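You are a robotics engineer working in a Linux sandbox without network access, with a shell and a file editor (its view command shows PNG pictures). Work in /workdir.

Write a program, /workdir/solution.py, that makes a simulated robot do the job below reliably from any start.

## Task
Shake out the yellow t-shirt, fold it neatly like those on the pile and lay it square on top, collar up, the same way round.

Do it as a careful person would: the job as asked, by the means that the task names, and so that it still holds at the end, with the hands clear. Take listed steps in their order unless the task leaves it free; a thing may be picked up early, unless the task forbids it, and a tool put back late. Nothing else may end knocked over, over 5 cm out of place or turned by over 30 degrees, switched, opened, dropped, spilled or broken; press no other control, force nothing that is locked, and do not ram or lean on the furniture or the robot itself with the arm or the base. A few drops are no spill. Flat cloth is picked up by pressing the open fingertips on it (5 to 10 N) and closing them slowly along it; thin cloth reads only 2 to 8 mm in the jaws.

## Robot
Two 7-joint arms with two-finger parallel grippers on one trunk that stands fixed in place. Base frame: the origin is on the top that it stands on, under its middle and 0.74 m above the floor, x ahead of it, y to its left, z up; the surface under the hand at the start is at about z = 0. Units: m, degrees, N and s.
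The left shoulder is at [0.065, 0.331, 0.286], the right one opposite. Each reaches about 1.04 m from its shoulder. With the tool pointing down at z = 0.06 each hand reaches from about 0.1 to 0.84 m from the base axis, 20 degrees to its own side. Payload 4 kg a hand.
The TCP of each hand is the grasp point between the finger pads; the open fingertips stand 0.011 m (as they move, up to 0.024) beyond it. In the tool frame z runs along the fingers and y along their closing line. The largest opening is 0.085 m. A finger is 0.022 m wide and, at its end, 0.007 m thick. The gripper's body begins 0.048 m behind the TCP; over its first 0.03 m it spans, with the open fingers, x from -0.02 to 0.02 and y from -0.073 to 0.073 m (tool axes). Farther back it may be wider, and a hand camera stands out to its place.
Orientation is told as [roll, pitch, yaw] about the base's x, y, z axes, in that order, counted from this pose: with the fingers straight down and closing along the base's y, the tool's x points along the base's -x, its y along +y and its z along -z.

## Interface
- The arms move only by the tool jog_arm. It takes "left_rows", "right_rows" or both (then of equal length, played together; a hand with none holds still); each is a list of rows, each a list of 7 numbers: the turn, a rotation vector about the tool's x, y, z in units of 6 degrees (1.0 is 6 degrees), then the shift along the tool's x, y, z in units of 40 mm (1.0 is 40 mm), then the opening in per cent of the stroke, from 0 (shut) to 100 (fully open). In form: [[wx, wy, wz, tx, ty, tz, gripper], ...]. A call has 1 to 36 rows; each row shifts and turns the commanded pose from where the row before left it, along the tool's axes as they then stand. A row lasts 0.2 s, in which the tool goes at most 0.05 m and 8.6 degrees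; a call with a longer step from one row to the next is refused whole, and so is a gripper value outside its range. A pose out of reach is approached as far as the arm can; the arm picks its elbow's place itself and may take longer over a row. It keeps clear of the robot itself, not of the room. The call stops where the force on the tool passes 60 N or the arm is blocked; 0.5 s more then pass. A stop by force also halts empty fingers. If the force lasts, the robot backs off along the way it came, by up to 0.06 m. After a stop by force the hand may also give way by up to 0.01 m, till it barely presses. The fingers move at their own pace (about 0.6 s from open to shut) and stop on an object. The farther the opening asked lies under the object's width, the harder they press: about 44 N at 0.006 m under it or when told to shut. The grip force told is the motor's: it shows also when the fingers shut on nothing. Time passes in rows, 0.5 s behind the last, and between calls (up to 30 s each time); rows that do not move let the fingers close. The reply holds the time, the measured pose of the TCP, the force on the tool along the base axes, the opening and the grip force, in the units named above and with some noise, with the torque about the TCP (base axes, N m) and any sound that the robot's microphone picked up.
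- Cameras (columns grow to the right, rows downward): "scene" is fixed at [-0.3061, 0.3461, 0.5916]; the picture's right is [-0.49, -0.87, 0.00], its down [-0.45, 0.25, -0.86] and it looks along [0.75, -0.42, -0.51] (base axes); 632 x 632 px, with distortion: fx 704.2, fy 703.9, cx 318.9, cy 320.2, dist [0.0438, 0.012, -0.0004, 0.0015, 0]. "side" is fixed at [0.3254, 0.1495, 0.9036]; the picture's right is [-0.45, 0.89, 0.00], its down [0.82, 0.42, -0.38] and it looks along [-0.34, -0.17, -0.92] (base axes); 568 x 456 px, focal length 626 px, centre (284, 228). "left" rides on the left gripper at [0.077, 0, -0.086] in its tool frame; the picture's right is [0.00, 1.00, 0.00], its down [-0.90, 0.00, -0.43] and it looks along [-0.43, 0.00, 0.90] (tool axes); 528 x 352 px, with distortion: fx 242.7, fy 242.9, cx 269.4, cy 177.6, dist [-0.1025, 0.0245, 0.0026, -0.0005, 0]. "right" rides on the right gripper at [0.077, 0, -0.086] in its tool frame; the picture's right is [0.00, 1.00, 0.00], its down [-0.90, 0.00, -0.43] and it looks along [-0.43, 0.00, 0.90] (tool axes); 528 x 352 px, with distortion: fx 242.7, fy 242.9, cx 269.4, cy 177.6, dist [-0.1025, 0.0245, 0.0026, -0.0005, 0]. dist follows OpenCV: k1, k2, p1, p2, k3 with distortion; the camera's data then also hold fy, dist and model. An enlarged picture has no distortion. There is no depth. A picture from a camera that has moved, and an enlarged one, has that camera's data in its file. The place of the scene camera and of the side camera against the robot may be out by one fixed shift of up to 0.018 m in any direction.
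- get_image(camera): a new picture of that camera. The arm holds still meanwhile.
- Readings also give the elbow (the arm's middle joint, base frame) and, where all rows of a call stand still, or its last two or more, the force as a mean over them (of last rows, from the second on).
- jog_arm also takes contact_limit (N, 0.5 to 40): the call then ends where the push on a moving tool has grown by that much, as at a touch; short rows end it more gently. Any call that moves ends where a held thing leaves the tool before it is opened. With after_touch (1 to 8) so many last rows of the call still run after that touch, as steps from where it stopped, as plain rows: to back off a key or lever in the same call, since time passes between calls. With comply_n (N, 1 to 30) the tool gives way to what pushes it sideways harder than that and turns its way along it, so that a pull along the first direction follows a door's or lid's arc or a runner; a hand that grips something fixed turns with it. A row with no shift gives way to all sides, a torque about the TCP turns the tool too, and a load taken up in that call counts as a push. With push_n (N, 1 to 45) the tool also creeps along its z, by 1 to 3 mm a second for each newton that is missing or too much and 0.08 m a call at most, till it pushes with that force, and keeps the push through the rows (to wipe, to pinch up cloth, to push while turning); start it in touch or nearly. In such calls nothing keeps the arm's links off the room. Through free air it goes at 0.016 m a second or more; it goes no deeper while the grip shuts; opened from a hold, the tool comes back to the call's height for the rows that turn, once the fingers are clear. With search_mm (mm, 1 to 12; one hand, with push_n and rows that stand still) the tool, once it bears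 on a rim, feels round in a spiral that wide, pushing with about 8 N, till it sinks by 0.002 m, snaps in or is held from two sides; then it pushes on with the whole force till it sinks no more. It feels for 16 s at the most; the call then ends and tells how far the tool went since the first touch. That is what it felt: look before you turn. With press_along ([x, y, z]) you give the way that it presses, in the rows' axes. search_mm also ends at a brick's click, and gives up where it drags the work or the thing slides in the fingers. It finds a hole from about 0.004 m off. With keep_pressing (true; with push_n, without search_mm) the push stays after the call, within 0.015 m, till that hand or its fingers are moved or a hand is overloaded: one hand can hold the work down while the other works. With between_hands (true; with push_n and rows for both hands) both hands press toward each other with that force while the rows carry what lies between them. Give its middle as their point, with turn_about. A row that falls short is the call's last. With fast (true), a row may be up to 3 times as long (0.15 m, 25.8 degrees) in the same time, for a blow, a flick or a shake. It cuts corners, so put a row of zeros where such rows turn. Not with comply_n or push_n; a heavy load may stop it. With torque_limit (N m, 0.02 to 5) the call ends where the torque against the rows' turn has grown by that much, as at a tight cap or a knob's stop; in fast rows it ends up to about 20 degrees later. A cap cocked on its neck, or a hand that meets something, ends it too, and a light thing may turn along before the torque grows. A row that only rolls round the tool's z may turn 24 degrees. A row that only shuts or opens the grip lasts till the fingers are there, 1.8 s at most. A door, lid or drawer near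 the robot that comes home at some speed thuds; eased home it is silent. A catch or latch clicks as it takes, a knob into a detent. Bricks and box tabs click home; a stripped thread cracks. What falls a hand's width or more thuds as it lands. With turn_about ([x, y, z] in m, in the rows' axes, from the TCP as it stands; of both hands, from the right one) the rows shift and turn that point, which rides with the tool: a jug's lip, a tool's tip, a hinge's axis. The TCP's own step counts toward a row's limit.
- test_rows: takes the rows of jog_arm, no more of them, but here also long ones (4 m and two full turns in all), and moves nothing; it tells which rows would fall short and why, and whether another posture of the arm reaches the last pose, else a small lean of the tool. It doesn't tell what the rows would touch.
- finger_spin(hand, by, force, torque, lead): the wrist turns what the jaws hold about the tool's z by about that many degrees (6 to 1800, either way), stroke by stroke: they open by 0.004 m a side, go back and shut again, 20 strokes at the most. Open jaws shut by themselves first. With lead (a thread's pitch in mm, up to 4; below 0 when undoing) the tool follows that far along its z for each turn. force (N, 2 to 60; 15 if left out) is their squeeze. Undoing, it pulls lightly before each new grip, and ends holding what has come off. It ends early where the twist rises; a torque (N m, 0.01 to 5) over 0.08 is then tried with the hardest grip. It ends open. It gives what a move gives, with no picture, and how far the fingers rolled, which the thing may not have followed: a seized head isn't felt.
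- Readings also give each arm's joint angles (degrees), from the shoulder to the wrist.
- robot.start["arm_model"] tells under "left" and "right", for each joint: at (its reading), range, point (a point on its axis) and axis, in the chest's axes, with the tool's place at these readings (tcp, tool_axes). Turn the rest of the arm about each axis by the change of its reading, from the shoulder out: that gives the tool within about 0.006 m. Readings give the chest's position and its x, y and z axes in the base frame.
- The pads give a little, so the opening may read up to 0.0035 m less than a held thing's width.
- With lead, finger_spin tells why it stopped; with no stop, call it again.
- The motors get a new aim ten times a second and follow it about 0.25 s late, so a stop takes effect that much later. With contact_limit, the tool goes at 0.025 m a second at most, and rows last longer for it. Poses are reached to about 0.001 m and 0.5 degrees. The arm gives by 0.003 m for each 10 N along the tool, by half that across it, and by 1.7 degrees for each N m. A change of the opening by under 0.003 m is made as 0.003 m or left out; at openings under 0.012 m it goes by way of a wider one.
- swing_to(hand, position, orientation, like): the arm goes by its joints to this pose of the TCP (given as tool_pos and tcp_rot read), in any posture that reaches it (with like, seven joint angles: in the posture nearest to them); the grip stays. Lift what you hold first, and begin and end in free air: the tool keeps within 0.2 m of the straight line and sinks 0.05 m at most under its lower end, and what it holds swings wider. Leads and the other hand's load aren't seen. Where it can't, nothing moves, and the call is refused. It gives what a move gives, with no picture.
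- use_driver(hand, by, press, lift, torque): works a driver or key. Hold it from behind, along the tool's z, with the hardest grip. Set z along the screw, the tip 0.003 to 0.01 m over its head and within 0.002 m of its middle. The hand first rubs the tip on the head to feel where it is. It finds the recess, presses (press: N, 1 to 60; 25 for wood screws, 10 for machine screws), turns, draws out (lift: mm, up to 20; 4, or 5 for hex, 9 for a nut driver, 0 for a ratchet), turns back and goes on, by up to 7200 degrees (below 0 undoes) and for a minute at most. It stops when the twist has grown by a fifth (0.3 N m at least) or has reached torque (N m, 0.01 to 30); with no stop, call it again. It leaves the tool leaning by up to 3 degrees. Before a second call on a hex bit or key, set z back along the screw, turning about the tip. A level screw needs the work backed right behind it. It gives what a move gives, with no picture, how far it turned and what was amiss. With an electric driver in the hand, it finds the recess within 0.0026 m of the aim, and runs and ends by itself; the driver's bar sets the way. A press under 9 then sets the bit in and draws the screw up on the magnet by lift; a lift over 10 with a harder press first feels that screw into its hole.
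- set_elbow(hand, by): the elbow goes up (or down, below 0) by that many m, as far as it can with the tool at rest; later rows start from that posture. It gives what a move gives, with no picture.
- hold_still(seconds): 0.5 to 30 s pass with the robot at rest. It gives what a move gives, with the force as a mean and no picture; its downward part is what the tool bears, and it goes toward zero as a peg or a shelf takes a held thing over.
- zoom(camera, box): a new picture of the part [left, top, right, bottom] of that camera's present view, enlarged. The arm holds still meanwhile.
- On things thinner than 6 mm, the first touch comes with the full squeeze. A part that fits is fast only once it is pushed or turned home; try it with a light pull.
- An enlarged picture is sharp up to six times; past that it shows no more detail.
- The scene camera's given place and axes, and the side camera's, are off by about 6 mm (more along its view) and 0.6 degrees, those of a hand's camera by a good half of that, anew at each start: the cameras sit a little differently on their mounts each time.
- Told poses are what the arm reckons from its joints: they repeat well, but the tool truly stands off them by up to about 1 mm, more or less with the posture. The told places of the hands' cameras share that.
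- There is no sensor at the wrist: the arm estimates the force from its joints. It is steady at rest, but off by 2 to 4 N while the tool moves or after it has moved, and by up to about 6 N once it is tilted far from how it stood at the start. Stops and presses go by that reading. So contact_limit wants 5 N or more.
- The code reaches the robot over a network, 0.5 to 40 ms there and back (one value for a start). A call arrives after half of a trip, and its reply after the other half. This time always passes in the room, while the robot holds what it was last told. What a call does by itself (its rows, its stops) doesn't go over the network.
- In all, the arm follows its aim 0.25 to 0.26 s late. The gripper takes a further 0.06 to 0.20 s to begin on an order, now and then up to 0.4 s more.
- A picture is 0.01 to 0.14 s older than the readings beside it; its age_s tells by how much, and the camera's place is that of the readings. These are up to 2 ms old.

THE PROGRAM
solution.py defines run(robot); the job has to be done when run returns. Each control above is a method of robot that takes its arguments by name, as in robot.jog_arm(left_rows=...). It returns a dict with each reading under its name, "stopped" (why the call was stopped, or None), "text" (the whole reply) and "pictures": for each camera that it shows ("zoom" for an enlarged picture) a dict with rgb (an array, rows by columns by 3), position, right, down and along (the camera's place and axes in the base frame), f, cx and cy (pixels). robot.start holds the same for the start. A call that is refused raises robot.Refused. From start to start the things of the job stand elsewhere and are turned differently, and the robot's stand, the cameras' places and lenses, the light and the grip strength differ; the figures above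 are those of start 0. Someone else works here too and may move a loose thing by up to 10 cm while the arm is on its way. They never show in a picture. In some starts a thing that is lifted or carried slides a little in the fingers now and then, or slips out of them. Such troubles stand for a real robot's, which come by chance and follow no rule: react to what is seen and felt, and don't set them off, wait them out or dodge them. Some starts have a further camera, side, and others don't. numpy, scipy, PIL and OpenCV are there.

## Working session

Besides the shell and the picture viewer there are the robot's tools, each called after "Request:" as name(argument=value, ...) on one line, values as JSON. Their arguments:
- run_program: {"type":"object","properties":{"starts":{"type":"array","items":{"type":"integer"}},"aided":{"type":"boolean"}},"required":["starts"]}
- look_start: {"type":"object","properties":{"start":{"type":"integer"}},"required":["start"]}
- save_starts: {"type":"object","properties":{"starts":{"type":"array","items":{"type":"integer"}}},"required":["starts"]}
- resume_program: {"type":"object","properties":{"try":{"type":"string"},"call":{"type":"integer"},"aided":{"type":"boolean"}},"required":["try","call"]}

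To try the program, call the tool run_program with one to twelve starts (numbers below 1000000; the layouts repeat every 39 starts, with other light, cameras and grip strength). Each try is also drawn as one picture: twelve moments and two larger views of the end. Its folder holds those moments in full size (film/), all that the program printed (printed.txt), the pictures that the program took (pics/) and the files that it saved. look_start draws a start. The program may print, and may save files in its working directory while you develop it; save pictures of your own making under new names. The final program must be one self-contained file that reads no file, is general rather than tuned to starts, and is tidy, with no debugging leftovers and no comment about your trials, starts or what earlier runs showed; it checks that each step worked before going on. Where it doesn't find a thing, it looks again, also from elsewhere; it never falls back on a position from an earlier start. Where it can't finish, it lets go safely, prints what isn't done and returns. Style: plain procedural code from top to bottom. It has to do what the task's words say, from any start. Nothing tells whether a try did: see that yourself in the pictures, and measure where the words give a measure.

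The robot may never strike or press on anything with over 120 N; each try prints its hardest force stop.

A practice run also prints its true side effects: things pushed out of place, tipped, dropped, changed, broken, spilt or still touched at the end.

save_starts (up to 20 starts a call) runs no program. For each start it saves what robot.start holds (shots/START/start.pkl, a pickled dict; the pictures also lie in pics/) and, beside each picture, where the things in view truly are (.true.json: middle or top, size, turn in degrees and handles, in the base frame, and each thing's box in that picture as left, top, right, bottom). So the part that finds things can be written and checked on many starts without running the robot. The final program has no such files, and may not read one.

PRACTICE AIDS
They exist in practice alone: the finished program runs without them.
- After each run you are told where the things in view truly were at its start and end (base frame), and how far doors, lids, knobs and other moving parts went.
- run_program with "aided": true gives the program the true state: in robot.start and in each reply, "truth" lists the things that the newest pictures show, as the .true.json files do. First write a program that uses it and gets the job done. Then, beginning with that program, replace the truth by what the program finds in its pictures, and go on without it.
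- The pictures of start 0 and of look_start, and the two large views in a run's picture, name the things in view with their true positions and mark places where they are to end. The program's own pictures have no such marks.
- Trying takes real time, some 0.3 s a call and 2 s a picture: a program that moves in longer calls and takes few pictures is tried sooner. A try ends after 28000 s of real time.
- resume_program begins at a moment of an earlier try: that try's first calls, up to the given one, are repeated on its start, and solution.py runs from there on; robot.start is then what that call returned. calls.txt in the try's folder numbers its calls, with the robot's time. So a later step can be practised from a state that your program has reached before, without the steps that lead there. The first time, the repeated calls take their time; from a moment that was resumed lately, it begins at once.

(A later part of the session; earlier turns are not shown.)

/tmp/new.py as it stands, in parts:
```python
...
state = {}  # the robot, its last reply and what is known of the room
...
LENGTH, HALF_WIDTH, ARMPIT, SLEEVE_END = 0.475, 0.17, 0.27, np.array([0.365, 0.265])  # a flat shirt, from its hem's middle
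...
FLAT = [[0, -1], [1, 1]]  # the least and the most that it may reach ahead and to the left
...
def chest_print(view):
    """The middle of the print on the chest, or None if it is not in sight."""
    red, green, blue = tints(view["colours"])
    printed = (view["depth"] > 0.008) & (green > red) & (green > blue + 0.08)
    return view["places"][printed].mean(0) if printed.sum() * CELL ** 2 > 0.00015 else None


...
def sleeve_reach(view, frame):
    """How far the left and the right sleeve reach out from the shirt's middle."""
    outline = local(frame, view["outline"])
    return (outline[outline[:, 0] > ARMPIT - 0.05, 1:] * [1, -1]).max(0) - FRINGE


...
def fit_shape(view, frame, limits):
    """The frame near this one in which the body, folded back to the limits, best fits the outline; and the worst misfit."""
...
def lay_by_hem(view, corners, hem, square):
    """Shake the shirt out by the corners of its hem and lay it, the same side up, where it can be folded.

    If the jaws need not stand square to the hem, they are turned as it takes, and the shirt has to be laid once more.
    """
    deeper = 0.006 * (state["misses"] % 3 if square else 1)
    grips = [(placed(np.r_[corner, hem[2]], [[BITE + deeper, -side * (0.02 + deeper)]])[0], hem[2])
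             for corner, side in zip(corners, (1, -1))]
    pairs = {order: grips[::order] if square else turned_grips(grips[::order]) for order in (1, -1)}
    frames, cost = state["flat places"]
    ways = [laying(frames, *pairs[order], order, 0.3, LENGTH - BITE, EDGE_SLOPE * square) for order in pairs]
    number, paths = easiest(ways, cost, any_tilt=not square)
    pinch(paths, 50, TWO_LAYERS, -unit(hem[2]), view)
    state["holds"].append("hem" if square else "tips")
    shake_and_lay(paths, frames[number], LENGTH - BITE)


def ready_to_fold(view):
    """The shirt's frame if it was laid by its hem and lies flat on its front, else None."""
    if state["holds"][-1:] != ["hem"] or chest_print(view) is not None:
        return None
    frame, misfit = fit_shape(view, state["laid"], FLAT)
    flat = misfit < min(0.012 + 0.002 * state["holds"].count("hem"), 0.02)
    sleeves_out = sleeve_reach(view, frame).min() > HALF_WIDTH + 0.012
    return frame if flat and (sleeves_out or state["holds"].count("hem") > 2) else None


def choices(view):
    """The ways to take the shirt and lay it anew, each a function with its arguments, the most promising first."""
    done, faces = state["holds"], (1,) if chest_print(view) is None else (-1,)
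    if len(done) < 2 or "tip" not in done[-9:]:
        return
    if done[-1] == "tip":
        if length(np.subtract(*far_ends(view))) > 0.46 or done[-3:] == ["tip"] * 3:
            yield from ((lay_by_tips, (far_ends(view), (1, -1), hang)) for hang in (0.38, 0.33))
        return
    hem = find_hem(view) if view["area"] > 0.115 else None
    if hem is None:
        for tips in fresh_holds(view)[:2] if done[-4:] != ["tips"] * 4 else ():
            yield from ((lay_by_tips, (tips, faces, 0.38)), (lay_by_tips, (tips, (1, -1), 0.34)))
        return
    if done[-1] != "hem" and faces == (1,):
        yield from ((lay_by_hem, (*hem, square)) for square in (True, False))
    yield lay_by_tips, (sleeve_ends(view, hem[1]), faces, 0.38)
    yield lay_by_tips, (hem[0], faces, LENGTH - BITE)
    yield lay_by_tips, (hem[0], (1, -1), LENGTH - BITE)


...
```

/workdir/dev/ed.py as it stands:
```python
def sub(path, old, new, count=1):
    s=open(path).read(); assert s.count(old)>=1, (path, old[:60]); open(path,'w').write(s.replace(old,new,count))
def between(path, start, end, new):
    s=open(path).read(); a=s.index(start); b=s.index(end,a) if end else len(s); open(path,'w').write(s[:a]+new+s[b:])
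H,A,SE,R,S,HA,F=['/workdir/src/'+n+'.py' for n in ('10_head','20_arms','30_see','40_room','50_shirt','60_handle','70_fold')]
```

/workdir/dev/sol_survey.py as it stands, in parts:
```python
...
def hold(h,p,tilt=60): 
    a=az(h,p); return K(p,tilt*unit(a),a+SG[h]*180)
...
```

```bash
cd /workdir; cat src/70_fold.py
```

```text
# ---------------------------------------------------------------- folding

SHOULDERS, HEM_GOAL, TAKE_UP = 0.459, 0.43, 0.006  # from the hem: the shoulders, and where it comes to lie; cloth lost in a fold
TAPER = 0.008  # the lower half is folded this much narrower at each side, so that it hides under the chest
PARCEL_SLOPE, ALL_LAYERS = 10.0, 0.005

# Ways to carry the folded shirt: the turn that makes its held end the near one, the grips across that end,
# how far inside it the fingers take it and how wide they open, and how much of the bite stays gathered on leaving it.
BY_CLOSED_END = {"turn": 0, "grips": (0.08, -0.08), "bite": 0.05, "opening": 85, "gathered": 0.015}
BY_COLLAR = {"turn": 180, "grips": (0.0,), "bite": 0.07, "opening": 100, "gathered": 0.002}
CARRYING_LEANS = (0, -25, 25)


def leaning_apart(paths):
    """Tilt two hands that work close together so that their wrists stand farther apart than their fingers."""
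    apart = paths[0][..., :2] - paths[-1][..., :2]
    for path, sign in zip(paths, (-1, 1)):
        path[..., 3:5] += sign * 7 * direction(apart) * (length(apart) < 0.22)[..., None]
    return paths


def folding(frames, starts, ends, turns, layers, shares=np.linspace(0, 1, 9)):
    """For each grip a path over an arc from its start to its end, both given in the frames, with its jaws turned so far."""
    paths = []
    for start, end, turn in zip(starts, ends, turns):
        places = placed(frames, start + (1 - np.cos(np.pi * shares))[:, None] / 2 * (end - start))
        heights = 0.4 * length(end - start) * np.sin(np.pi * shares) + layers * shares
        paths.append(poses(places, heights, frames[:, 2:] + bearing(end - start) + turn, 0.0, EDGE_SLOPE * (1 - shares)))
    return leaning_apart(paths)


def side_fold(points, side, bite=BITE, turn=0):
    """Starts, ends and turns of the grips that fold one side in, inside the hem's corner and the sleeve's end."""
    starts = np.array(points) - [0, side * bite]
    hinges = state["pile"]["size"][1] / 2 + TAKE_UP - np.array([TAPER, 0])
    return starts, np.c_[starts[:, 0], 2 * side * hinges - starts[:, 1]], (0, turn)


def hem_fold(hem, right, left, bite=BITE, inset=0.025):
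    """Starts, ends and turns of the grips that bring the hem up to the shoulders."""
    starts = np.array([[hem + bite, left - inset], [hem + bite, right + inset]])
    return starts, starts * [-1, 1] + [hem + HEM_GOAL, 0], (0, 0)


def carrying(frames, parcel, hold, lean=0.0):
    """Ways to lift a parcel of this length, whose near end lies at the frames, and to lay it on the pile the other way up.

    It hangs beyond the pile, from fingers that lean this far, and is drawn back over the edge, which stretches its free end.
    """
    bite = hold["bite"] + 0.006 * (state["misses"] % 3)
    pile, arc, hang = state["pile"], np.radians([70, 50, 30, 0]), parcel - bite
    top, edge, radius, goal = pile["height"] + RIM, pile["size"][0] / 2 + RIM, hang - 0.015, pile["frame"] + [0, 0, hold["turn"]]
    ahead = np.r_[edge + 0.05, edge + 0.04, edge - radius * np.cos(arc), bite - hold["gathered"] - parcel / 2]
    heights = np.r_[0, 0.08, hang, top + np.r_[[hang + 0.06] * 4, radius, np.maximum(radius * np.sin(arc), 0.03), 0.02]]
    lift, lay = placed(frames, np.add([[0, 0], [0.02, 0], [0.7 * hang, 0]], [bite, 0])), placed(goal, np.c_[ahead, 0 * ahead])
    share, aloft = np.r_[0, 0, 0, 0.25, 0.5, 0.75, np.ones(7)], np.r_[0, 0.5, np.ones(11)]
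    slope = PARCEL_SLOPE * (1 - aloft) + lean * np.r_[share[:8], 0.5, 0.25, 0, 0, 0]
    between = lift[:, -1:] + share[3:6, None] * (lay[0] - lift[:, -1:])
    middles, ways = np.concatenate([lift, between, np.broadcast_to(lay, (len(frames), 7, 2))], 1), []
    for more in (0, 360, -360):
        jaws = frames[:, 2:] + share * (wrapped(goal[2] - frames[:, 2:] - 180) + more)
        across = (1 + 0.04 * aloft[:, None]) * unit(jaws + 90)
        ways.append(leaning_apart([poses(middles + grip * across, heights, jaws, 0.0, slope) for grip in hold["grips"]]))
    return ways


def carry_cost(frames):
    """Cost of carrying off a shirt that was folded in each of the frames; it costs more if one hand has to do it."""
    closed_ends, collars = (joined(placed(frames, [[ahead, 0]])[:, 0], frames[:, 2]) for ahead in (HEM_GOAL / 2, SHOULDERS))
    with_two = [job_cost(paths) for paths in carrying(closed_ends, SHOULDERS / 2, BY_CLOSED_END)]
    with_one = [ROOM_LIMIT + job_cost([path[:, [0, 2, 6, 8, -1]]]) for lean in CARRYING_LEANS
                for (path,) in carrying(collars + [0, 0, 180], SHOULDERS / 2, BY_COLLAR, lean)]
    return np.min(with_two + with_one, 0)


def flat_cost(frames, footprint, carried):
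    """Cost of laying the shirt down by its hem in each of the frames, of folding it there and of taking it off."""
    half = state["pile"]["size"][1] / 2
    folds = [side_fold([[0.022, side * HALF_WIDTH], [SLEEVE_END[0], side * 0.22]], side, 0.015) for side in (1, -1)]
    jobs = [folding(frames, *fold, 0.014, np.array([0.0, 1.0])) for fold in folds + [hem_fold(0.0, -half, half, 0.015)]]
    carry = carry_cost(frames) if carried else grip_cost(frames, lattice([HEM_GOAL / 2 + BY_CLOSED_END["bite"]], BY_CLOSED_END["grips"]))
    sleeves = cramped(placed(frames, lattice(SLEEVE_END[:1], [-0.32, -0.27, 0.27, 0.32]))).sum(-1)
    short = cramped(placed(frames, footprint)).max(-1)
    costs = [3 * short + 12 * over(short - 0.022), lay_cost(frames, 0.3, LENGTH - BITE), *map(job_cost, jobs)]
    return burden(np.transpose(costs)) + burden(carry[:, None]) + 3 * sleeves


def best_each_way(frames, cost, count):
    """For each twelfth of a turn, so many of the cheapest frames that look that way."""
    frames = frames[np.argsort(cost)]
    return np.vstack([frames[frames[:, 2] % 360 // 30 == way][:count] for way in range(12)])


def flat_places():
    """Frames in which the flat shirt has room and both hands can fold it and carry it off, and what each costs."""
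    footprint = np.vstack([lattice(np.linspace(-0.01, LENGTH - 0.03, 10), np.linspace(-HALF_WIDTH, HALF_WIDTH, 12)),
                           lattice([0.28], [-0.2, 0.2]), lattice(SLEEVE_END[:1], [-0.22, 0.22]), lattice([LENGTH - 0.01], [-0.05, 0.05])])
    frames = free_frames(footprint, 2000, 2500)[0]
    for nudge in (0.02, 0.012, 0.007, 0.004):
        frames = best_each_way(frames, flat_cost(frames, footprint, False), 5)
        frames = np.vstack([frames] + [frames + state["dice"].normal(0, nudge, frames.shape) * [1, 1, 300] for _ in range(8)])
    frames = best_each_way(frames, flat_cost(frames, footprint, False), 8)
    return frames, 2 * flat_cost(frames, footprint, True)


def fold_over(view, frame, folds, layers):
    """Make the best of some folds; the later ones are the worse."""
    paths = np.concatenate([folding(frame[None], *fold, layers) for fold in folds], 1)
    number, paths = easiest(share_out(list(paths)), 0.3 * np.arange(len(folds)), any_tilt=True)
    onward = direction(np.subtract(*placed(frame, [folds[number][1][0], folds[number][0][0]])))
    pinch(paths, 52, TWO_LAYERS, -onward, view)
    move({hand: path[1:] for hand, path in paths.items()}, pace=0.035)
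    check_hold(HANDS)
    release(HANDS, SWEEP * onward)


def fold_side(view, frame, side):
    """Turn one side in; a sleeve whose end is hard to get at is taken farther in."""
    outline, bite = local(frame, view["outline"]), BITE + 0.006 * (state["misses"] % 3)
    hem, sleeve = (max(outline[np.abs(outline[:, 0] - at) < within], key=lambda point: side * point[1])
                   for at, within in ((0.03, 0.015), (SLEEVE_END[0], 0.08)))
    sleeves = [sleeve] + [[0.35, side * min(side * sleeve[1], reach)] for reach in (0.23, 0.2)]
    fold_over(view, frame, [side_fold([[0.022, hem[1]], sleeve], side, bite, turn) for turn in (0, 90) for sleeve in sleeves], 0.014)


def fold_hem(view, frame):
    outline, bite = local(frame, view["outline"]), BITE + 0.006 * (state["misses"] % 3)
    lower = outline[outline[:, 0] < 0.06]
    hem = np.median(lower[np.abs(lower[:, 1]) < 0.09, 0])
    fold_over(view, frame, [hem_fold(hem, lower[:, 1].min(), lower[:, 1].max(), bite, inset) for inset in (0.025, 0.014)], 0.022)


def round_the_foot(hand, path):
    """Ways for one hand to carry on an arc round its foot."""
    return {hand: np.array([np.vstack([path[:3], arc[1:], path[7:]]) for arc in arcs(hand, path[2], path[6], path[3, 2])])}


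def carry_plan(view, frame):
    """The hold and the paths that take the parcel onto the pile: with both hands, or else with one."""
    def ways(hold, lean=0.0):
        turned = frame + [0, 0, hold["turn"]]
        (near, right), (far, left) = sides_of(view, turned)
        return carrying(np.r_[placed(turned, [[near, (left + right) / 2]])[0], turned[2]][None], far - near, hold, lean)

    with suppress(NoRoom):
        return BY_CLOSED_END, easiest(sum(map(share_out, ways(BY_CLOSED_END)), []))[1]
    for lean in CARRYING_LEANS:
        with suppress(NoRoom):
            options = [round_the_foot(hand, path) for ((path,),) in ways(BY_COLLAR, lean) for hand in HANDS]
            return BY_COLLAR, easiest(options, 0.3 * PULLS, any_tilt=True)[1]
    raise NoRoom("the arms have no room to carry the folded shirt to the pile")


def evenly_rolled(hand, path):
    """The path with the sideways lean of its end all along, so that the fingers don't twist the cloth that they hold."""
    path, across = np.array(path), unit(path[:, 5])
    roll = np.sum(lean_of(hand, path) * across, -1)
    path[:, 3:5] = lean_of(hand, path) + (roll[-3:].mean() - roll)[:, None] * across
    return path


def stroke(lines, above, openings, jaws):
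    """Draw the fingertips along the best of some lines in the pile's frame, this far above its top; the later are the worse."""
    pile = state["pile"]
    shares, heights = np.r_[0, np.linspace(0, 1, 5), 1], pile["height"] + RIM + above + np.r_[0.1, np.zeros(5), 0.08]
    paths = np.array([poses(placed(pile["frame"], start + shares[:, None] * np.subtract(end, start)), heights, pile["frame"][2] + turn,
                            np.interp(shares, [0, 1], openings)) for start, end in lines for turn in jaws])
    (hand, path), = easiest(share_out([paths]), 0.3 * np.repeat(np.arange(len(lines)), len(jaws)))[1].items()
    path[:, 2] += 0.00015 * length(lean_of(hand, path))
    go_to({hand: path}, 0.2)
    move(*[{hand: pose} for pose in path], pace=0.025)


def smooth_out():
    """Brush back the corners that fell onto the chest while the parcel hung from one hand, and spread its closed end."""
    brushes = [([([-0.04, -0.02 * side], [reach, 0.9 * reach * side]) for reach in (0.11, 0.09, 0.07)], 0.035, (0, 0), (0, 45, 90, 135))
               for side in (1, -1)]
    for job in brushes + [([([at, 0], [at, 0]) for at in (-0.075, -0.055)], 0.012, (0, 80), (90,))]:
        try:
            stroke(*job)
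        except NoRoom as trouble:
            print("a stroke is left out:", trouble)


def stack(view, frame):
    """Carry the parcel onto the pile: by its closed end, or by its collar where only one hand gets there."""
    find_pile([])
    hold, paths = carry_plan(view, frame)
    with suppress(NoRoom):
        paths = easiest([{hand: evenly_rolled(hand, path)[None] for hand, path in paths.items()}])[1]
    outward, misses = -unit(frame[2] + hold["turn"]), state["misses"]
    pinch(paths, hold["opening"], ALL_LAYERS, outward, view)
    move({hand: path[1] for hand, path in paths.items()}, pace=0.02)
    if not all(holds(hand, ALL_LAYERS) for hand in paths):
        state["misses"] = misses + 1
        move({hand: changed(path[0], height=0.015) for hand, path in paths.items()}, pace=0.02)
        release(paths, 0.01 * outward)
        raise Trouble("not all layers are in the fingers")
    move({hand: path[2] for hand, path in paths.items()}, {hand: path[3:-6] for hand, path in paths.items()}, pace=0.035)
    check_hold(paths)
    state["expected"] = ROOM[length(ROOM - state["pile"]["frame"][:2]) < 0.17]
    move({hand: path[-6:] for hand, path in paths.items()}, pace=0.025)
    release(paths, -0.002 * unit(state["pile"]["frame"][2] + hold["turn"]))
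    if hold is BY_COLLAR:
        smooth_out()


def fold_and_stack(view, frame):
    """Fold both sides and then the lower half onto the shirt's back, checking each fold, and stack the parcel."""
    half = (state["pile"]["size"][1] - TAPER) / 2
    shapes = [FLAT, [[0, -1], [1, half]], [[0, -half], [1, half]], [[HEM_GOAL / 2, -half], [1, half]]]
    made = 0
    for _ in range(10):
        try:
            if made == 3:
                return stack(view, frame)
            if made == 2:
                fold_hem(view, frame)
            else:
                fold_side(view, frame, 1 - 2 * made)
        except Trouble as trouble:
            print("trying again:", trouble)
            let_go()
        view = look_at_shirt(state["expected"], 0.008 + 0.002 * made)
        fits = [fit_shape(view, frame, shape) for shape in shapes[made:made + 2]]
        best = np.argmin([misfit for _, misfit in fits])
        (frame, misfit), made = fits[best], made + best
        if misfit > (0.032 if made == 3 else 0.025):
            break
    frames, cost = state["flat places"]
    cost += 0.5 * resembles(frames, state["laid"])
    raise Trouble("the shirt could not be folded and stacked")


def check_stack():
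    """Make sure that the shirt lies square on the pile, with its chest up and its collar at the right end."""
    pile = state["pile"]
    for brush in (True, False):
        view = look_at_shirt(state["expected"], pile["height"] + 0.025)
        sides, outline, mark = sides_of(view, pile["frame"]), local(pile["frame"], view["outline"]), chest_print(view)
        if mark is None or length(local(pile["frame"], mark) - [-0.04, 0]) > 0.04:
            raise Trouble("the collar does not show in the middle on top")
        if length(lattice(*sides.T)[:, None] - outline).min(1).max() < 0.04:
            break
        if not brush:
            raise Trouble("a corner of the shirt is turned over")
        smooth_out()
    beyond = sides * [[-1], [1]] - pile["size"] / 2 - FRINGE - 0.003  # a top view shows the pile without its rounded rim
    if np.abs(beyond).max() > 0.024 or np.abs(beyond.sum(0)).max() > 0.028:
        raise Trouble("the shirt does not lie square on the pile")
    if np.max([sides[0] - outline.min(0), outline.max(0) - sides[1]]) > 0.018:
        raise Trouble("a part of the shirt sticks out")


# ---------------------------------------------------------------- the job

def get_bearings():
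    """Learn where the table, the pile and the shirt are, and where there is room for folding."""
    pictures = survey()
    map_table(pictures)
    find_pile(pictures)
    feel_pile()
    find_pile([])
    state["expected"] = ROOM[morph(shirt_patch(pictures, ROOM, 0.03, 3)[3], cv2.MORPH_DILATE, 7)]
    state["flat places"] = flat_places()


def run(robot):
    state.update(robot=robot, reply=robot.start, model=robot.start["arm_model"], opening=dict.fromkeys(HANDS, 100.0),
                 dice=np.random.default_rng(0), misses=0)
    state["dead ends"] = []
    for _ in range(6):
        state["holds"] = []
        try:
            if "flat places" not in state:
                get_bearings()
            fold_and_stack(*spread_out())
            check_stack()
            print("The yellow shirt lies folded on the pile.")
            return
        except Trouble as trouble:
            print("not done:", trouble)
            let_go()
        if state["reply"]["t"] > TIME_LIMIT:
            break
    print("The job is not done: the yellow shirt does not lie neatly folded on the pile.")
```

```bash
cd /workdir; cat src/30_see.py src/40_room.py
```

```text
# ---------------------------------------------------------------- pictures and top views

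def project(picture, points):
    """Column, row and depth of base frame points in a picture."""
    offset = points - np.asarray(picture["position"])
    depth = offset @ np.asarray(picture["along"])
    x = offset @ np.asarray(picture["right"]) / np.maximum(depth, 1e-3)
    y = offset @ np.asarray(picture["down"]) / np.maximum(depth, 1e-3)
    k1, k2, p1, p2, k3 = picture.get("dist", np.zeros(5))
    r2 = np.minimum(x * x + y * y, 3.0)
    gain = 1 + r2 * (k1 + r2 * (k2 + r2 * k3))
    column = picture["cx"] + picture["f"] * (x * gain + 2 * p1 * x * y + p2 * (r2 + 2 * x * x))
    row = picture["cy"] + picture.get("fy", picture["f"]) * (y * gain + p1 * (r2 + 2 * y * y) + 2 * p2 * x * y)
    return np.where(depth > 0.02, column, -1e4), np.where(depth > 0.02, row, -1e4), depth


def arm_points(hand):
    """Foot, shoulder, elbow, wrist, flange and TCP of an arm as it stands."""
    model = state["model"][hand]
    turn, shift, points = np.eye(3), np.array(state["reply"]["chest position"]), []
    for point, axis, at, angle in zip(model["point"], model["axis"], model["at"], state["reply"][hand + "_joint angles"]):
        points.append(turn @ point + shift)
        joint = Rotation.from_rotvec(direction(np.array(axis)) * (angle - at), degrees=True).as_matrix()
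        shift, turn = shift + turn @ (point - joint @ point), turn @ joint
    return np.array([points[0] * [1, 1, 0], points[1], points[3], points[5], points[6], turn @ model["tcp"] + shift])


def with_open_view(picture, hand):
    """A hand camera's picture with, for each pixel, how far it lies from what the robot itself hides."""
    clear = np.ones(picture["rgb"].shape[:2], np.uint8)
    fingers = np.array([[2, 2], [2, 0.2], [0.62, 0.2], [0.5, 0.11], [0.27, 0.11], [0.3, 0.52]])
    fingers = np.vstack([fingers, fingers[::-1] * [-1, 1]])
    cv2.fillPoly(clear, [np.int32(fingers * picture["f"] + [picture["cx"], picture["cy"]])], 0)
    links = list(POST)
    for arm in HANDS:
        points = arm_points(arm)
        links += list(zip(points, points[1:], (0.055, 0.06) if arm == hand else (0.055, 0.06, 0.055, 0.085, 0.095)))
    for start, end, radius in links:
        for column, row, depth in zip(*project(picture, np.linspace(start, end, 24))):
            slant = np.hypot(column - picture["cx"], row - picture["cy"]) / picture["f"]
            if depth > 0.06 and slant < 1.6:
                cv2.circle(clear, (int(column), int(row)), int(picture["f"] * radius / depth * np.hypot(1, slant)), 0, -1)
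    return dict(picture, open=cv2.distanceTransform(np.pad(clear, 1), cv2.DIST_L2, 3)[1:-1, 1:-1])


def snap(hand):
    return with_open_view(state["robot"].get_image(camera=hand)["pictures"][hand], hand)


def grid(frame, half, cell):
    """Table places of a square top view whose columns run ahead and whose rows run to the left in a frame."""
    steps = (np.arange(round(2 * half / cell)) + 0.5) * cell - half
    return placed(np.asarray(frame, float), lattice(steps, steps)[:, ::-1]).reshape(len(steps), len(steps), 2)


def sight(picture, places, height):
    """Column and row of the places in a picture, and how well it shows them: 1 from straight above, 0 not at all."""
    points = joined(places, height)
    column, row, _ = (part.astype(np.float32) for part in project(picture, points))
    steep = (picture["position"][2] - height) / length(points - picture["position"])
    return column, row, np.minimum(cv2.remap(picture["open"], column, row, cv2.INTER_NEAREST) / 8, 1) * steep ** 2


def top_view(pictures, places, height):
    """Colours of the places at this height, each from the picture that shows it best, and how well that is."""
    colours, best = np.zeros(places.shape[:2] + (3,), np.uint8), np.zeros(places.shape[:2])
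    for picture in pictures:
        column, row, worth = sight(picture, places, height)
        colours[worth > best] = cv2.remap(picture["rgb"], column, row, cv2.INTER_LINEAR)[worth > best]
        best = np.maximum(best, worth)
    return colours, best


def viewpoint(places, had, height):
    """The hand and the pose that add most to how well the places have been seen."""
    plans = []
    for hand in HANDS:
        views = lattice(np.arange(-165, 166, 7.5), np.arange(0.2, 0.7, 0.06), [height], np.arange(-140, 141, 35))
        views = polar_poses(hand, *views.T, 100.0)
        axes = tool_axes(hand, views)
        rays = joined(places, 0.0) - (views[:, :3] + axes @ [0.077, 0, -0.097])[:, None]
        right, down, along = np.einsum("npi,nij,kj->knp", rays, axes, [[0, 1, 0], [-0.9, 0, -0.43], [-0.43, 0, 0.9]])
        shown = (np.abs(right) < 0.95 * along) & (down > -0.66 * along) & (down < 0.06 * along)
        gain = over(shown * direction(rays)[..., 2] ** 2 - had).mean(-1)
        away = length(views[:, :3] - where(hand)[:3]) + np.abs(views[:, 5] - where(hand)[5]) / 300
        plans.append((*handiest(hand, views, 5 * pose_costs({hand: views}) - gain * (1 - 0.1 * away)), hand))
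    _, view, hand = min(plans, key=lambda plan: plan[0])
    return hand, view


def robot_gap(places):
    """How far places on the table lie from the post and the arms' feet."""
    post = gap_to_line(places, np.array([-0.015, 0.0]), np.array([-0.1, 0.0]))
    return np.min([post] + [length(places - foot) for foot in FOOT.values()], 0) - 0.05


def cover(places, pictures=(), enough=0.6, height=0.46):
    """Add pictures from above until they show these places well, but for those that the robot hides, or no better ones can be had."""
    def shown():
        return np.maximum(top_view(pictures, places[None], 0.0)[1][0], robot_gap(places) < 0.05)

    pictures, places = list(pictures), places[::len(places) // 150 + 1]
    had = shown()
    for _ in range(4):
        missing = np.sum(had < enough)
        if missing <= 0.01 * len(places):
            break
        hand, view = viewpoint(places, np.where(had < enough, had, 0.3 + 0.7 * had), height)
        go_to({hand: view[None]})
        pictures.append(snap(hand))
        before, had = had, shown()
        if np.sum((had - before)[before < enough]) < 0.03 * missing:
            break
    return pictures


def tints(colours):
    """Shares of red, green and blue in each cell's light."""
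    smooth = cv2.GaussianBlur(colours.astype(np.float32), (3, 3), 0) + 1.0
    return np.moveaxis(smooth / smooth.sum(-1, keepdims=True), -1, 0)


def is_yellow(colours, bluest=0.17):
    red, green, blue = tints(colours)
    return (blue < bluest) & (green > 0.55 * red) & (green < 1.15 * red) & (colours.max(-1) > 20)


def is_red(colours):
    red, green, blue = tints(colours)
    return (red > 0.43) & (green < 0.68 * red) & (blue > 0.55 * green) & (colours.max(-1) > 15)


def morph(mask, operation, size):
    return cv2.morphologyEx(mask.astype(np.uint8), operation, cv2.getStructuringElement(cv2.MORPH_ELLIPSE, (size, size))) > 0


def outline_of(mask):
    """Columns and rows round the largest patch of a mask, anticlockwise as seen from above."""
    outlines = cv2.findContours(mask.astype(np.uint8), cv2.RETR_EXTERNAL, cv2.CHAIN_APPROX_NONE)[0]
    return max(outlines, key=cv2.contourArea)[::-1, 0] if outlines else np.zeros((1, 2), np.int32)


def filled(outline, shape):
    return cv2.fillPoly(np.zeros(shape, np.uint8), [np.int32(outline)], 1) > 0


def depth_inside(mask, cell):
    """Distance to a mask's outline: above zero inside it, below zero outside."""
    mask = mask.astype(np.uint8)
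    return (cv2.distanceTransform(mask, cv2.DIST_L2, 5) - cv2.distanceTransform(1 - mask, cv2.DIST_L2, 5)) * cell


def box_round(places, near):
    """Frame and size of the least rectangle round places, with its bearing as near as can be to the one given."""
    turn = near + (cv2.minAreaRect(np.float32(places))[2] - near + 45) % 90 - 45
    inside = local(np.array([0, 0, turn]), places)
    return np.r_[placed(np.array([0, 0, turn]), [(inside.min(0) + inside.max(0)) / 2])[0], turn], np.ptp(inside, axis=0)


# ---------------------------------------------------------------- the table and the pile

ROOM_HALF, ROOM_CELL, CELL = 1.3, 0.01, 0.002
ROOM = grid([0, 0, 0], ROOM_HALF, ROOM_CELL)
RIM = 0.005  # the outline of a folded shirt lies this far under its top


def read_map(name, places):
    cells = (places - ROOM[0, 0]) / ROOM_CELL
    return map_coordinates(state[name], [cells[..., 1], cells[..., 0]], order=1, mode="nearest")


def beyond_box(frame, size, places):
    """How far places lie outside a rectangle; below zero inside it."""
    return (np.abs(local(frame, places)) - size / 2).max(-1)


def home(hand, twist=0.0):
    return polar_poses(hand, -40 * SIDE[hand], 0.277, 0.43, twist, 100.0)


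def survey():
    """Pictures all round, from just ahead of the trunk; the hand that is more in the other's way goes first."""
    pictures = [snap(hand) for hand in HANDS]
    for hand in sorted(HANDS, key=lambda hand: SIDE[hand] * where(hand)[1]):
        way = np.sign(twist_of(hand, where(hand)) + 0.01)
        for twist in (120 * way, 0, -120 * way):
            swing(hand, home(hand, twist))
            pictures.append(snap(hand))
    return pictures


def swing_range(hand):
    """The bearings between which an arm can swing without meeting a wall or the post."""
    azimuths, (reach, twist) = np.arange(-168, 169, 6), lattice([0.25, 0.32], [-90, 0, 90]).T
    goals = polar_poses(hand, azimuths[:, None], reach, 0.33, twist)
    ways = np.array([[arcs(hand, home(hand, twist_of(hand, goal)), goal, 0.13) for goal in row] for row in goals])
    cost = strain(hand, ways).max(-1).min((1, 2))
    free = azimuths[cost < cost.min() + 0.1]
    return free.min() - 6, free.max() + 6


def waiting_arms(hand):
    """The balls of an arm at the ends of the range in which it can wait, and in between."""
    waits = polar_poses(hand, np.arange(-165, 166, 15), 0.3, 0.33, 0.0)
    cost = strain(hand, waits)
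    waits = waits[cost < cost.min() + 0.02]
    return np.float32(arm_balls(hand, waits[np.linspace(0, len(waits) - 1, 4).round().astype(int)]))


def map_table(pictures):
    """Note how far each place lies from the table's edges, and from those of them that may have a wall."""
    blue_votes, pale_votes, looks = np.zeros((3,) + ROOM.shape[:2])
    for picture in pictures:
        colours, worth = top_view([picture], ROOM, 0.0)
        red, green, blue = tints(colours)
        seen = (worth > 0) & (colours.max(-1) > 15)
        blue_votes += seen & (blue > red) & (blue > green - 0.02)
        pale_votes += seen & (red > green) & (green > blue) & (red < 0.44)
        looks += seen
    column, row = outline_of(morph(blue_votes > 0.4 * looks, cv2.MORPH_OPEN, 5)).T
    frame, size = box_round(ROOM[row, column], 0.0)
    if size.prod() < 0.4:
        raise Trouble("the table was not found")
    state["edge"], state["wall"] = -beyond_box(frame, size, ROOM), np.ones(looks.shape)
    for axis, sign in product((0, 1), (1, -1)):
        beyond = sign * local(frame, ROOM)[..., axis] - size[axis] / 2
        strip = (beyond > 0.05) & (beyond < 0.3) & (np.abs(local(frame, ROOM)[..., 1 - axis]) < size[1 - axis] / 2)
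        if looks[strip].sum() < 20 or pale_votes[strip].sum() > 0.35 * looks[strip].sum():
            state["wall"] = np.minimum(state["wall"], -beyond)
    state["azimuths"] = dict.fromkeys(HANDS, (-168, 168))
    state["azimuths"] = {hand: swing_range(hand) for hand in HANDS}
    state["waiting"] = {hand: waiting_arms(hand) for hand in HANDS}
    state["unseen"] = (looks == 0) & (state["edge"] > -0.15)
    state["free"] = np.min([state["edge"], robot_gap(ROOM), 3 * robot_gap(ROOM)], 0)


def pile_top(pictures, places, height):
    colours, worth = top_view(pictures, places, height)
    return is_red(colours) & (worth > 0) & (read_map("edge", places) > 0.02), worth > 0


def spot_pile(pictures):
    """Rough middle of what shows of the pile, or None."""
    top = np.any([pile_top([picture], ROOM, 0.05)[0] for picture in pictures], 0)
    top = filled(outline_of(morph(top, cv2.MORPH_OPEN, 3)), top.shape)
    return ROOM[top].mean(0) if top.sum() * ROOM_CELL ** 2 > 0.002 else None


def pile_height(pictures, places):
    """The height at which the pictures agree best on the pile's top, or None if they all show it from one place."""
    showing = [picture for picture in pictures if pile_top([picture], places, 0.05)[0].mean() > 0.06]
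    if not showing or length(np.ptp([picture["position"][:2] for picture in showing], axis=0)) < 0.1:
        return None
    heights, alike = np.arange(0.01, 0.2, 0.003), []
    for height in heights:
        red, seen = np.sum([pile_top([picture], places, height) for picture in showing], 0)
        agreeing, differing = np.sum(red * (red - 1)), 2 * np.sum(red * (seen - red))
        alike.append(agreeing / (agreeing + differing + 200))
    return heights[np.argmax(alike)] if max(alike) > 0.6 else None


def creases(colours, is_cloth, near, far):
    """How much darker each cell of the cloth, blurred over near cells, is than the cloth over far cells around it."""
    light, cloth = np.log(colours.sum(-1) + 9.0), morph(is_cloth(colours), cv2.MORPH_ERODE, 7) * 1.0
    near, far = (cv2.GaussianBlur(light * cloth, (0, 0), blur) / (cv2.GaussianBlur(cloth, (0, 0), blur) + 1e-6) for blur in (near, far))
    return (far - near) * cloth


def collar_mark(pictures, frame, reach, height, is_cloth):
    """How dark a neckline runs inside the end of a folded shirt that lies this far ahead in the frame."""
    dark = np.clip(creases(top_view(pictures, grid(frame, 0.16, CELL), height)[0], is_cloth, 1.5, 3), -0.04, 0.04)
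    middles = lattice(reach + np.arange(-0.03, 0.012, CELL), np.arange(-0.014, 0.015, CELL))
    necklines = (middles[:, None] - 0.05 * unit(np.linspace(-60, 60, 40)) + 0.16) / CELL
    return map_coordinates(dark, [necklines[..., 1], necklines[..., 0]], order=1).mean(-1).max()


def measure_pile(pictures, middle):
    """Frame (ahead is the collar), size and height of the pile's top, or None if the pictures leave doubt."""
    places = grid([*middle, 0], 0.25, 2 * CELL)
    height = state["pile"]["height"] if "pile" in state else pile_height(pictures, places)
    if height is None:
        return None
    places = grid([*middle, 0], 0.25, CELL)
    top, seen = pile_top(pictures, places, height)
    outline = outline_of(morph(top, cv2.MORPH_OPEN, 7))
    frame, size = box_round(places[outline[:, 1], outline[:, 0]], 0.0)
    rim, side = np.abs(beyond_box(frame, size, places) - 0.006) < 0.004, (bearing(local(frame, places)) + 45) // 90 % 4
    if size.min() < 0.15 or size.max() > 0.32 or min(seen[rim & (side == n)].mean() for n in range(4)) < 0.5:
        return None
    ends = [np.r_[frame[:2], wrapped(frame[2] + 90 * size.argmax() + turn)] for turn in (0, 180)]
    marks = [collar_mark(pictures, end, size.max() / 2, height, is_red) for end in ends]
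    if "pile" in state:
        marks = [unit(end[2]) @ unit(state["pile"]["frame"][2]) for end in ends]
    if np.ptp(size) < 0.008 or max(marks) < 1.3 * min(marks):
        return None
    return {"frame": ends[np.argmax(marks)], "size": np.sort(size)[::-1], "height": height}


def find_pile(earlier):
    """Look at the pile from close by, searching for it as long as it doesn't show."""
    pictures, middle = [], state["pile"]["frame"][:2] if "pile" in state else spot_pile(earlier)
    for attempt in range(5):
        if middle is None:
            pictures = cover(ROOM[state["unseen"] | (state["edge"] > 0) & ("pile" in state)], pictures, 0.2)
        else:
            pictures = cover(ROOM[length(ROOM - middle) < 0.17], [], 0.7, 0.42 - 0.04 * attempt) + pictures[-2:]
        if "pile" not in state:
            earlier = earlier + pictures
            map_table(earlier)
        middle = spot_pile(pictures)
        pile = None if middle is None else measure_pile(earlier + pictures, middle)
        if pile:
            state["pile"] = pile
            return
    raise Trouble("the pile and its collar were not made out")


def feel_pile():
    """Touch the top of the pile to learn its height."""
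    pile = state["pile"]
    above = poses(pile["frame"][:2], pile["height"] + 0.035, np.arange(0.0, 180.0, 15.0)[:, None])
    (hand, (pose,)), = easiest(share_out([above]))[1].items()
    go_to({hand: changed(pose, height=pose[2] + 0.08)[None]})
    move({hand: pose})
    move({hand: changed(pose, height=0.015)}, contact_limit=6)
    if state["reply"]["stopped"]:
        pile["height"] = where(hand)[2] - RIM
    move({hand: changed(pose, height=pose[2] + 0.08)})


def cramped(places):
    """How far these places fall short of the room that cloth needs on the table."""
    pile = state["pile"]
    return over(0.015 - np.minimum(read_map("free", places), beyond_box(pile["frame"], pile["size"] + 0.02, places)))


def clutter(places):
    """Cost of laying cloth on these places, summed over the last axis."""
    short = cramped(places)
    return (short + 5 * over(short - 0.015) + 20 * over(short - 0.03)).sum(-1)


def ground(place):
    """Height of what cloth lies on at a place."""
    pile = state.get("pile")
    return pile["height"] + RIM + 0.003 if pile and beyond_box(pile["frame"], pile["size"], place) < 0.02 else 0.0
```

```bash
cd /workdir; cat src/50_shirt.py; cat dev/mocks.sh dev/wrap_why.py; cat dev/force.py; tail -60 /tmp/mock_start12/log.txt | cut -c1-200
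```

```text
# ---------------------------------------------------------------- seeing the shirt

LENGTH, HALF_WIDTH, ARMPIT, SLEEVE_END = 0.475, 0.17, 0.27, np.array([0.365, 0.265])  # a flat shirt, from its hem's middle
HALF_BODY = np.vstack([np.linspace([0, 0.02], [0, 0.14], 5), np.linspace([0.03, HALF_WIDTH], [0.39, HALF_WIDTH], 13),
                       np.linspace([0.43, 0.15], [0.466, 0.07], 5), [[0.465, 0.015]]])
BODY = np.vstack([HALF_BODY, HALF_BODY * [1, -1]])  # points round it, without the sleeves
FLAT = [[0, -1], [1, 1]]  # the least and the most that it may reach ahead and to the left
FRINGE = 0.004  # an outline runs this far outside the cloth


def shirt_patch(pictures, places, height, gaps):
    colours, worth = top_view(pictures, places, height)
    mask = morph(is_yellow(colours), cv2.MORPH_DILATE, 5) & is_yellow(colours, 0.225) & (read_map("edge", places) > -0.01)
    mask = morph(mask, cv2.MORPH_CLOSE, gaps)
    outline = outline_of(morph(mask, cv2.MORPH_OPEN, 3))
    return colours, worth, outline, filled(outline, mask.shape)


def look_at_shirt(expected, height=0.004):
    """A top view of the whole shirt; it is looked for at the expected places first."""
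    pictures = []
    for _ in range(5):
        pictures = cover(expected, pictures)
        _, worth, _, patch = shirt_patch(pictures, ROOM, height, 3)
        if patch.sum() * ROOM_CELL ** 2 < 0.004:
            expected = ROOM[(state["free"] > 0.03) & (worth < 0.6)]
        elif np.mean(worth[morph(patch, cv2.MORPH_DILATE, 5) & (state["free"] > 0.05)] < 0.3) > 0.003:
            expected = ROOM[morph(patch, cv2.MORPH_DILATE, 11) & (state["free"] > 0.03)]
        else:
            break
    if patch.sum() * ROOM_CELL ** 2 < 0.004:
        raise Trouble("the yellow shirt was not found")
    places = grid([*ROOM[patch].mean(0), 0], 0.45, CELL)
    colours, _, outline, mask = shirt_patch(pictures, places, height, 7)
    state["expected"] = ROOM[morph(patch, cv2.MORPH_DILATE, 7)]
    return {"pictures": pictures, "places": places, "colours": colours, "mask": mask, "height": height,
            "outline": places[outline[:, 1], outline[:, 0]], "depth": depth_inside(mask, CELL), "area": mask.sum() * CELL ** 2}


def depth_at(view, places):
    """How far inside the shirt's outline these places lie."""
    cells = (places - view["places"][0, 0]) / CELL
    return map_coordinates(view["depth"], [cells[..., 1], cells[..., 0]], order=1, mode="nearest")


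def has_moved(view, hand):
    """Whether a new picture from this hand disagrees with the top view."""
    places = view["places"][::2, ::2]
    colours, worth = top_view([snap(hand)], places, view["height"])
    depth, yellow = depth_at(view, places), is_yellow(colours)
    red, _, blue = tints(colours)
    wrong = (worth > 0.5) & (yellow & (depth < -0.035) | (blue > red) & (depth > 0.02)) & (read_map("edge", places) > 0)
    return morph(wrong, cv2.MORPH_OPEN, 3).sum() * (2 * CELL) ** 2 > 0.0015


def cloth_share(view, place):
    """How much of the table round a place the shirt covers: a quarter at a square corner, a half at an edge."""
    return view["mask"][length(view["places"] - place) < 0.05].mean()


def chest_print(view):
    """The middle of the print on the chest, or None if it is not in sight."""
    red, green, blue = tints(view["colours"])
    printed = (view["depth"] > 0.008) & (green > red) & (green > blue + 0.08)
    return view["places"][printed].mean(0) if printed.sum() * CELL ** 2 > 0.00015 else None


def far_ends(view):
    """The two points of the outline that lie farthest apart."""
    points = view["outline"][::2]
    return points[list(np.unravel_index(length(points[:, None] - points).argmax(), (len(points),) * 2))]


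def tip_grip(view, tip):
    """Where to pinch a tip of the shirt, deeper after each miss, and the bearing of the jaws across it."""
    near = view["places"][view["mask"] & (length(view["places"] - tip) < 0.045)]
    inward = direction(near.mean(0) - tip)
    return tip + (0.022 + 0.012 * (state["misses"] % 4)) * inward, bearing(inward) + 90


def corners_of(view, sharpness):
    """The points at which the hull of the outline turns by at least this many degrees."""
    outline, ways = view["outline"], unit(np.arange(0, 360, 5))
    hull, corners = outline[(outline @ ways.T).argmax(0)], []
    near = length(hull[:, None] - hull) < 0.03
    while 5 * near.sum(1).max() >= sharpness:
        group = near[near.sum(1).argmax()]
        corners.append(outline[(outline @ ways[group].sum(0)).argmax()])
        near = near & ~group & ~group[:, None]
    return corners


def edges(view, corners):
    """Each two of the corners, the left one first, with the frame between them that looks into the shirt."""
    for ends in map(np.array, permutations(corners, 2)):
        frame = np.r_[ends.mean(0), bearing(ends[1] - ends[0]) + 90]
        if local(frame, view["outline"])[:, 0].mean() > 0:
            yield ends, frame


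def stitch_mark(view, frame, width):
    """How clearly a line of stitches runs just inside an edge."""
    places = placed(frame, lattice(np.arange(-20, 60) / 1000, np.linspace(-0.42, 0.42, 160) * width)).reshape(80, 160, 2)
    light = np.log(top_view(view["pictures"], places, view["height"])[0].sum(-1) + 9.0)
    light = cv2.GaussianBlur(light, (0, 0), sigmaX=6, sigmaY=1.2)
    ridge = np.minimum(light[:-12], light[12:]) - light[6:-6]
    return np.median((ridge * (np.abs(depth_at(view, places[6:-6]) - 0.019) < 0.009)).max(0))


def find_hem(view):
    """Corners and frame of the straight, stitched edge that is as long as a hem, or None."""
    best, hem = 0.0, None
    for corners, frame in edges(view, corners_of(view, 30)):
        width, bow = length(corners[1] - corners[0]), np.abs(depth_at(view, np.linspace(*corners, 20))).max()
        mark = 0.3 * (view["area"] - 0.09) + np.clip(stitch_mark(view, frame, width), 0, 0.06) / 2
        mark -= abs(width - 2 * HALF_WIDTH + 0.005) + over(bow - 0.01)
        mark -= 0.4 * over(max(cloth_share(view, corner) for corner in corners) - 0.33)
        if mark > best:
            best, hem = mark, (corners, frame)
    return hem


def fresh_holds(view):
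    """Pairs of sharp corners, far apart and with little cloth beyond them, other than those last held; the best first."""
    def worth(edge):
        corners, frame = edge
        return length(corners[1] - corners[0]) - 2 * over(-local(frame, view["outline"])[:, 0].min() - 0.125)

    for sharpness in (55, 38):
        fresh = [edge for edge in edges(view, corners_of(view, sharpness))
                 if local(state["laid"], edge[0])[:, 0].max() > 0.08 and worth(edge) > 0.3]
        if fresh:
            break
    return [edge[0] for edge in sorted(fresh, key=worth, reverse=True)]


def sleeve_ends(view, hem):
    """The points of the outline that lie farthest out to the right and to the left, away from the hem."""
    return view["outline"][(view["outline"] @ unit(hem[2] + np.array([-60, 60])).T).argmax(0)]


def sleeve_reach(view, frame):
    """How far the left and the right sleeve reach out from the shirt's middle."""
    outline = local(frame, view["outline"])
    return (outline[outline[:, 0] > ARMPIT - 0.05, 1:] * [1, -1]).max(0) - FRINGE


def sides_of(view, frame):
    """Where the near and right, and the far and left side of a folded shirt run in a frame."""
    outline = local(frame, view["outline"])
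    share = (outline - (outline.min(0) + outline.max(0)) / 2) / np.ptp(outline, axis=0)
    facing = np.c_[-share, share].argmax(1)
    return np.reshape([np.median(outline[facing == side, side % 2]) for side in range(4)], (2, 2))


def fit_shape(view, frame, limits):
    """The frame near this one in which the body, folded back to the limits, best fits the outline; and the worst misfit."""
    shape = np.clip(BODY, *limits)
    sleeve = (shape[:, 0] > ARMPIT) & (np.abs(shape[:, 1]) == HALF_WIDTH)
    for step in (0.02, 0.006, 0.002, 0.0007):
        frames = frame + lattice(*[np.arange(-5, 6)] * 3) * [step, step, 200 * step]
        depth = depth_at(view, placed(frames, shape)) - FRINGE
        misfit = np.where(sleeve, over(-depth), np.abs(depth))
        best = np.sum(misfit ** 2, -1).argmin()
        frame = frames[best]
    return frame, misfit[best].max()


#!/bin/bash
# mocks.sh STARTS... : two at a time, short summary
printf "%s\n" "$@" | SOL=/tmp/new.py xargs -P 2 -I{} sh -c 'python3 /workdir/dev/mock.py {} > /tmp/mock_{}.txt 2>&1'
for s in "$@"; do d=/tmp/mock_start$s; echo $s $(grep -E "DONE|WHY|CRASH|PRINT" $d/log.txt | awk '{print $4 $5}' | sed 's/DONElay_in_line/L/;s/DONElay_by_tips/T/;s/DONElay_by_hem/H/;s/DONEfold_side/s/;s/DONEfold_hem/h/;s/DONEstack/K/;s/WHYlay_by_tips/(t)/;s/WHYlay_by_hem/(h)/;s/WHYfold_over/(f)/;s/WHYcarry_plan/(c)/;s/CRASH.*/!/;s/PRINTThe/./;s/PRINTtrying/?/' | tr -d '\n') $(grep -c "MOCK" /tmp/mock_$s.txt) $(grep -E "CRASH" /tmp/mock_$s.txt | grep -v "too long") $(tail -1 /tmp/mock_$s.txt); done
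exec(open('/workdir/dev/why.py').read())
_easiest2 = easiest
def easiest(*a, **k):
    global ROOM_LIMIT
    try: return _easiest2(*a, **k)
    except NoRoom:
        ROOM_LIMIT, keep = 9, ROOM_LIMIT
        n, p = _easiest(*a); ROOM_LIMIT = keep
        log("WHY", traceback.extract_stack()[-2].name, why({h: resampled(q, np.arange(2 * len(q) - 1) / 2) for h, q in p.items()}), "leans", [lean_of(h, q[0]).round() for h, q in p.items()], "want", [q[0, 3:6].round() for h, q in p.items()])
        raise
_travel = travel
def travel(goals, clear):
    try: _travel(goals, clear)
    except NoRoom:
        c, p = route({h: where(h) for h in HANDS}, goals, clear)
        log("WALLWAY", [f.name for f in traceback.extract_stack()[-5:-1]], "%.2f" % c, why(p), [(where(h)[[0, 1, 2]], goals[h][:3], wall_gap(arm_balls(h, p[h])).min().round(3)) for h in HANDS]); raise
_check_stack = check_stack
def check_stack():
    _check_stack()
    if START in (175, 164) and not DEV.get("forced"):
        DEV["forced"] = True; raise Trouble("forced redo")
  477  148 #189 NO ROOM easiest
  477  150 #189 WHY lay_by_hem l.post[8]=0.03 l@[-0.03  0.17] r@[0.22 0.33] leans [array([15.,  5.]), array([ 1., -4.])] want [array([ 15.,   5., 213.]), array([   1.,   -4., -147.])]
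  477  152 #189 plan easiest [0.03 0.01 0.   0.   0.   0.   0.   0.   0.01 0.01 0.02]
  485  152 #191 swing left
  493  152 #193 swing left
  500  152 #196 closed l[  0.218   0.326   0.002 183.279] F0 w7.0/0 e0.01 r[  -0.023    0.168    0.    -176.729] F0 w7.0/0 e0.03
  500  152 #196 pinched l[  0.218   0.326   0.002 183.279] F0 w7.0/0 e0.01 r[  -0.023    0.168    0.    -176.729] F0 w7.0/0 e0.03
  504  153 #198 stretched 0.271 l[  0.334   0.144   0.545 183.273] F0 w7.0/0 e0.00 r[   0.098   -0.012    0.545 -176.728] F0 w7.0/0 e0.01
  512  153 #202 release l[  0.207   0.326   0.012 183.269] F0 w7.0/0 e0.01 r[  -0.019    0.178    0.012 -176.731] F0 w7.0/0 e0.03
  514  153 #203 DONE lay_by_hem
  523  153 #205 swing left
  531  154 #208 swing left
  540  154 #210 swing left
  548  154 #212 swing left
  548  154 #213 VIEW 11 lay_by_hem 2 area 0.173 ([[0.105, 0.184], [0.105, 0.184], [0.105, 0.184], [0.105, 0.184]], [np.float64(0.105), np.float64(0.184), 0], 0, 0)
  548  158 #213 NO ROOM easiest
  548  160 #213 WHY lay_by_hem l.post[8]=0.03 l@[-0.03  0.17] r@[0.22 0.33] leans [array([15.,  5.]), array([ 1., -4.])] want [array([ 15.,   5., 213.]), array([   1.,   -4., -147.])]
  548  162 #213 plan easiest [0.03 0.01 0.   0.   0.   0.   0.   0.   0.01 0.01 0.02]
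  556  162 #215 swing left
  564  162 #217 swing left
  564  162 #217 CRASH Traceback (most recent call last):
  File "/workdir/solution.py", line 1728, in run
  File "/workdir/solution.py", line 1628, in run
    def after(name, f):
    
  File "/workdir/solution.py", line 1345, in spread_out
    """Tilt two hands that work close together so that their wrists stand farther apart than their fingers."""
            ^^^^^^^^^^^^^^^^^^^^^^^^^^^^^
  File "/workdir/solution.py", line 1330, in lay_anew
    let_go()
           ^
  File "/workdir/solution.py", line 1675, in w
    if len(steps) == 9: log("closed", hands_text(steps[0]))
              ^^^^^^^^^^
  File "/workdir/solution.py", line 1290, in lay_by_hem
    if done[-1] == "tip":
  File "/workdir/solution.py", line 1675, in w
    if len(steps) == 9: log("closed", hands_text(steps[0]))
              ^^^^^^^^^^
  File "/workdir/solution.py", line 1083, in pinch
  File "/workdir/solution.py", line 537, in go_to
    k1, k2, p1, p2, k3 = picture.get("dist", np.zeros(5))
  File "/workdir/solution.py", line 1745, in travel
  File "/workdir/solution.py", line 513, in travel
    def out_of_the_way(hand, path):
            ^^^^^^^^^^^^^^^^^^^^^^^
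  File "/workdir/solution.py", line 1718, in move
  File "/workdir/solution.py", line 426, in move
    if length(where(hand)[:3] - goal[:3]) > 0.03:
        ^^^^^^^^^^^^^^^^^^^^^^^^^^^^^^^^^^^^^^^^^
  File "/workdir/solution.py", line 364, in command
    return np.array(reply[hand + "_tool_pos"]), axes
                         ^^^^^^^^^^^^^^^^^^^^^^^^^^^
  File "/workdir/solution.py", line 1659, in call
    after("swing", lambda out, h, p: state["reply"]["t"] > 45 and log("swing", h))
    
SystemError: too long

  564  162 #217 TRUTH {'name': 'yellow t-shirt', 'own_corners': [[0.105, 0.184, 0.0], [0.105, 0.184, 0.0], [0.105, 0.184, 0.0], [0.105, 0.184, 0.0]], 'neck': [np.float64(0.105), np.float64(0.184), 0],
  564  162 #217 END
```

```bash
cd /workdir; cat > /tmp/e.py <<'EOF'
exec(open('/workdir/dev/ed.py').read())
sub(HA, '''    If the jaws need not stand square to the hem, they are turned as it takes, and the shirt has to be laid once more.
''', '''    If the jaws need not stand square to the hem, they are turned as far as it takes to reach the corners.
''')
sub(HA, '''"hem" if square else "tips")''', '''"hem" if square else "hem askew")''')
sub(HA, '''    if state["holds"][-1:] != ["hem"] or chest_print(view) is not None:
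        return None
    frame, misfit = fit_shape(view, state["laid"], FLAT)
    flat = misfit < min(0.012 + 0.002 * state["holds"].count("hem"), 0.02)
    sleeves_out = sleeve_reach(view, frame).min() > HALF_WIDTH + 0.012
    return frame if flat and (sleeves_out or state["holds"].count("hem") > 2) else None
''', '''    by_hem = [hold.startswith("hem") for hold in state["holds"]]
    if not any(by_hem[-1:]) or chest_print(view) is not None:
        return None
    frame, misfit = fit_shape(view, state["laid"], FLAT)
    flat = misfit < min(0.012 + 0.002 * sum(by_hem), 0.02)
    sleeves_out = sleeve_reach(view, frame).min() > HALF_WIDTH + 0.012
    return frame if flat and (sleeves_out or sum(by_hem) > 2) else None
''')
sub(HA, '''        yield from ((lay_by_hem, (*hem, square)) for square in (True, False))
''', '''        yield lay_by_hem, (*hem, True)
        if done[-1] != "hem askew":
            yield lay_by_hem, (*hem, False)
''')
EOF
python3 /tmp/e.py; cat src/*.py dev/wrap.py dev/wrap_why.py > /tmp/new.py; time dev/mocks.sh 12 0 19 7 23 14
```

```text
12 LLT(t)T(h)H(h)T(h)(h)T(h)(h)T(h)(h)T(h)(h)T(h)(h)(t)TL! 2 sim time 561 holding 186 real 245
0 LLTTHsshK. 2 sim time 385 holding 114 real 97
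19 LLTT(h)HsshK. 0 sim time 289 holding 111 real 98
7 LLTTHsshK. 2 sim time 310 holding 112 real 93
23 LLTTHssh(c)K. 0 sim time 356 holding 138 real 111
14 LLTTHsshK. 2 sim time 311 holding 113 real 89
real	6m19.457s
user	11m50.695s
sys	0m16.231s
```

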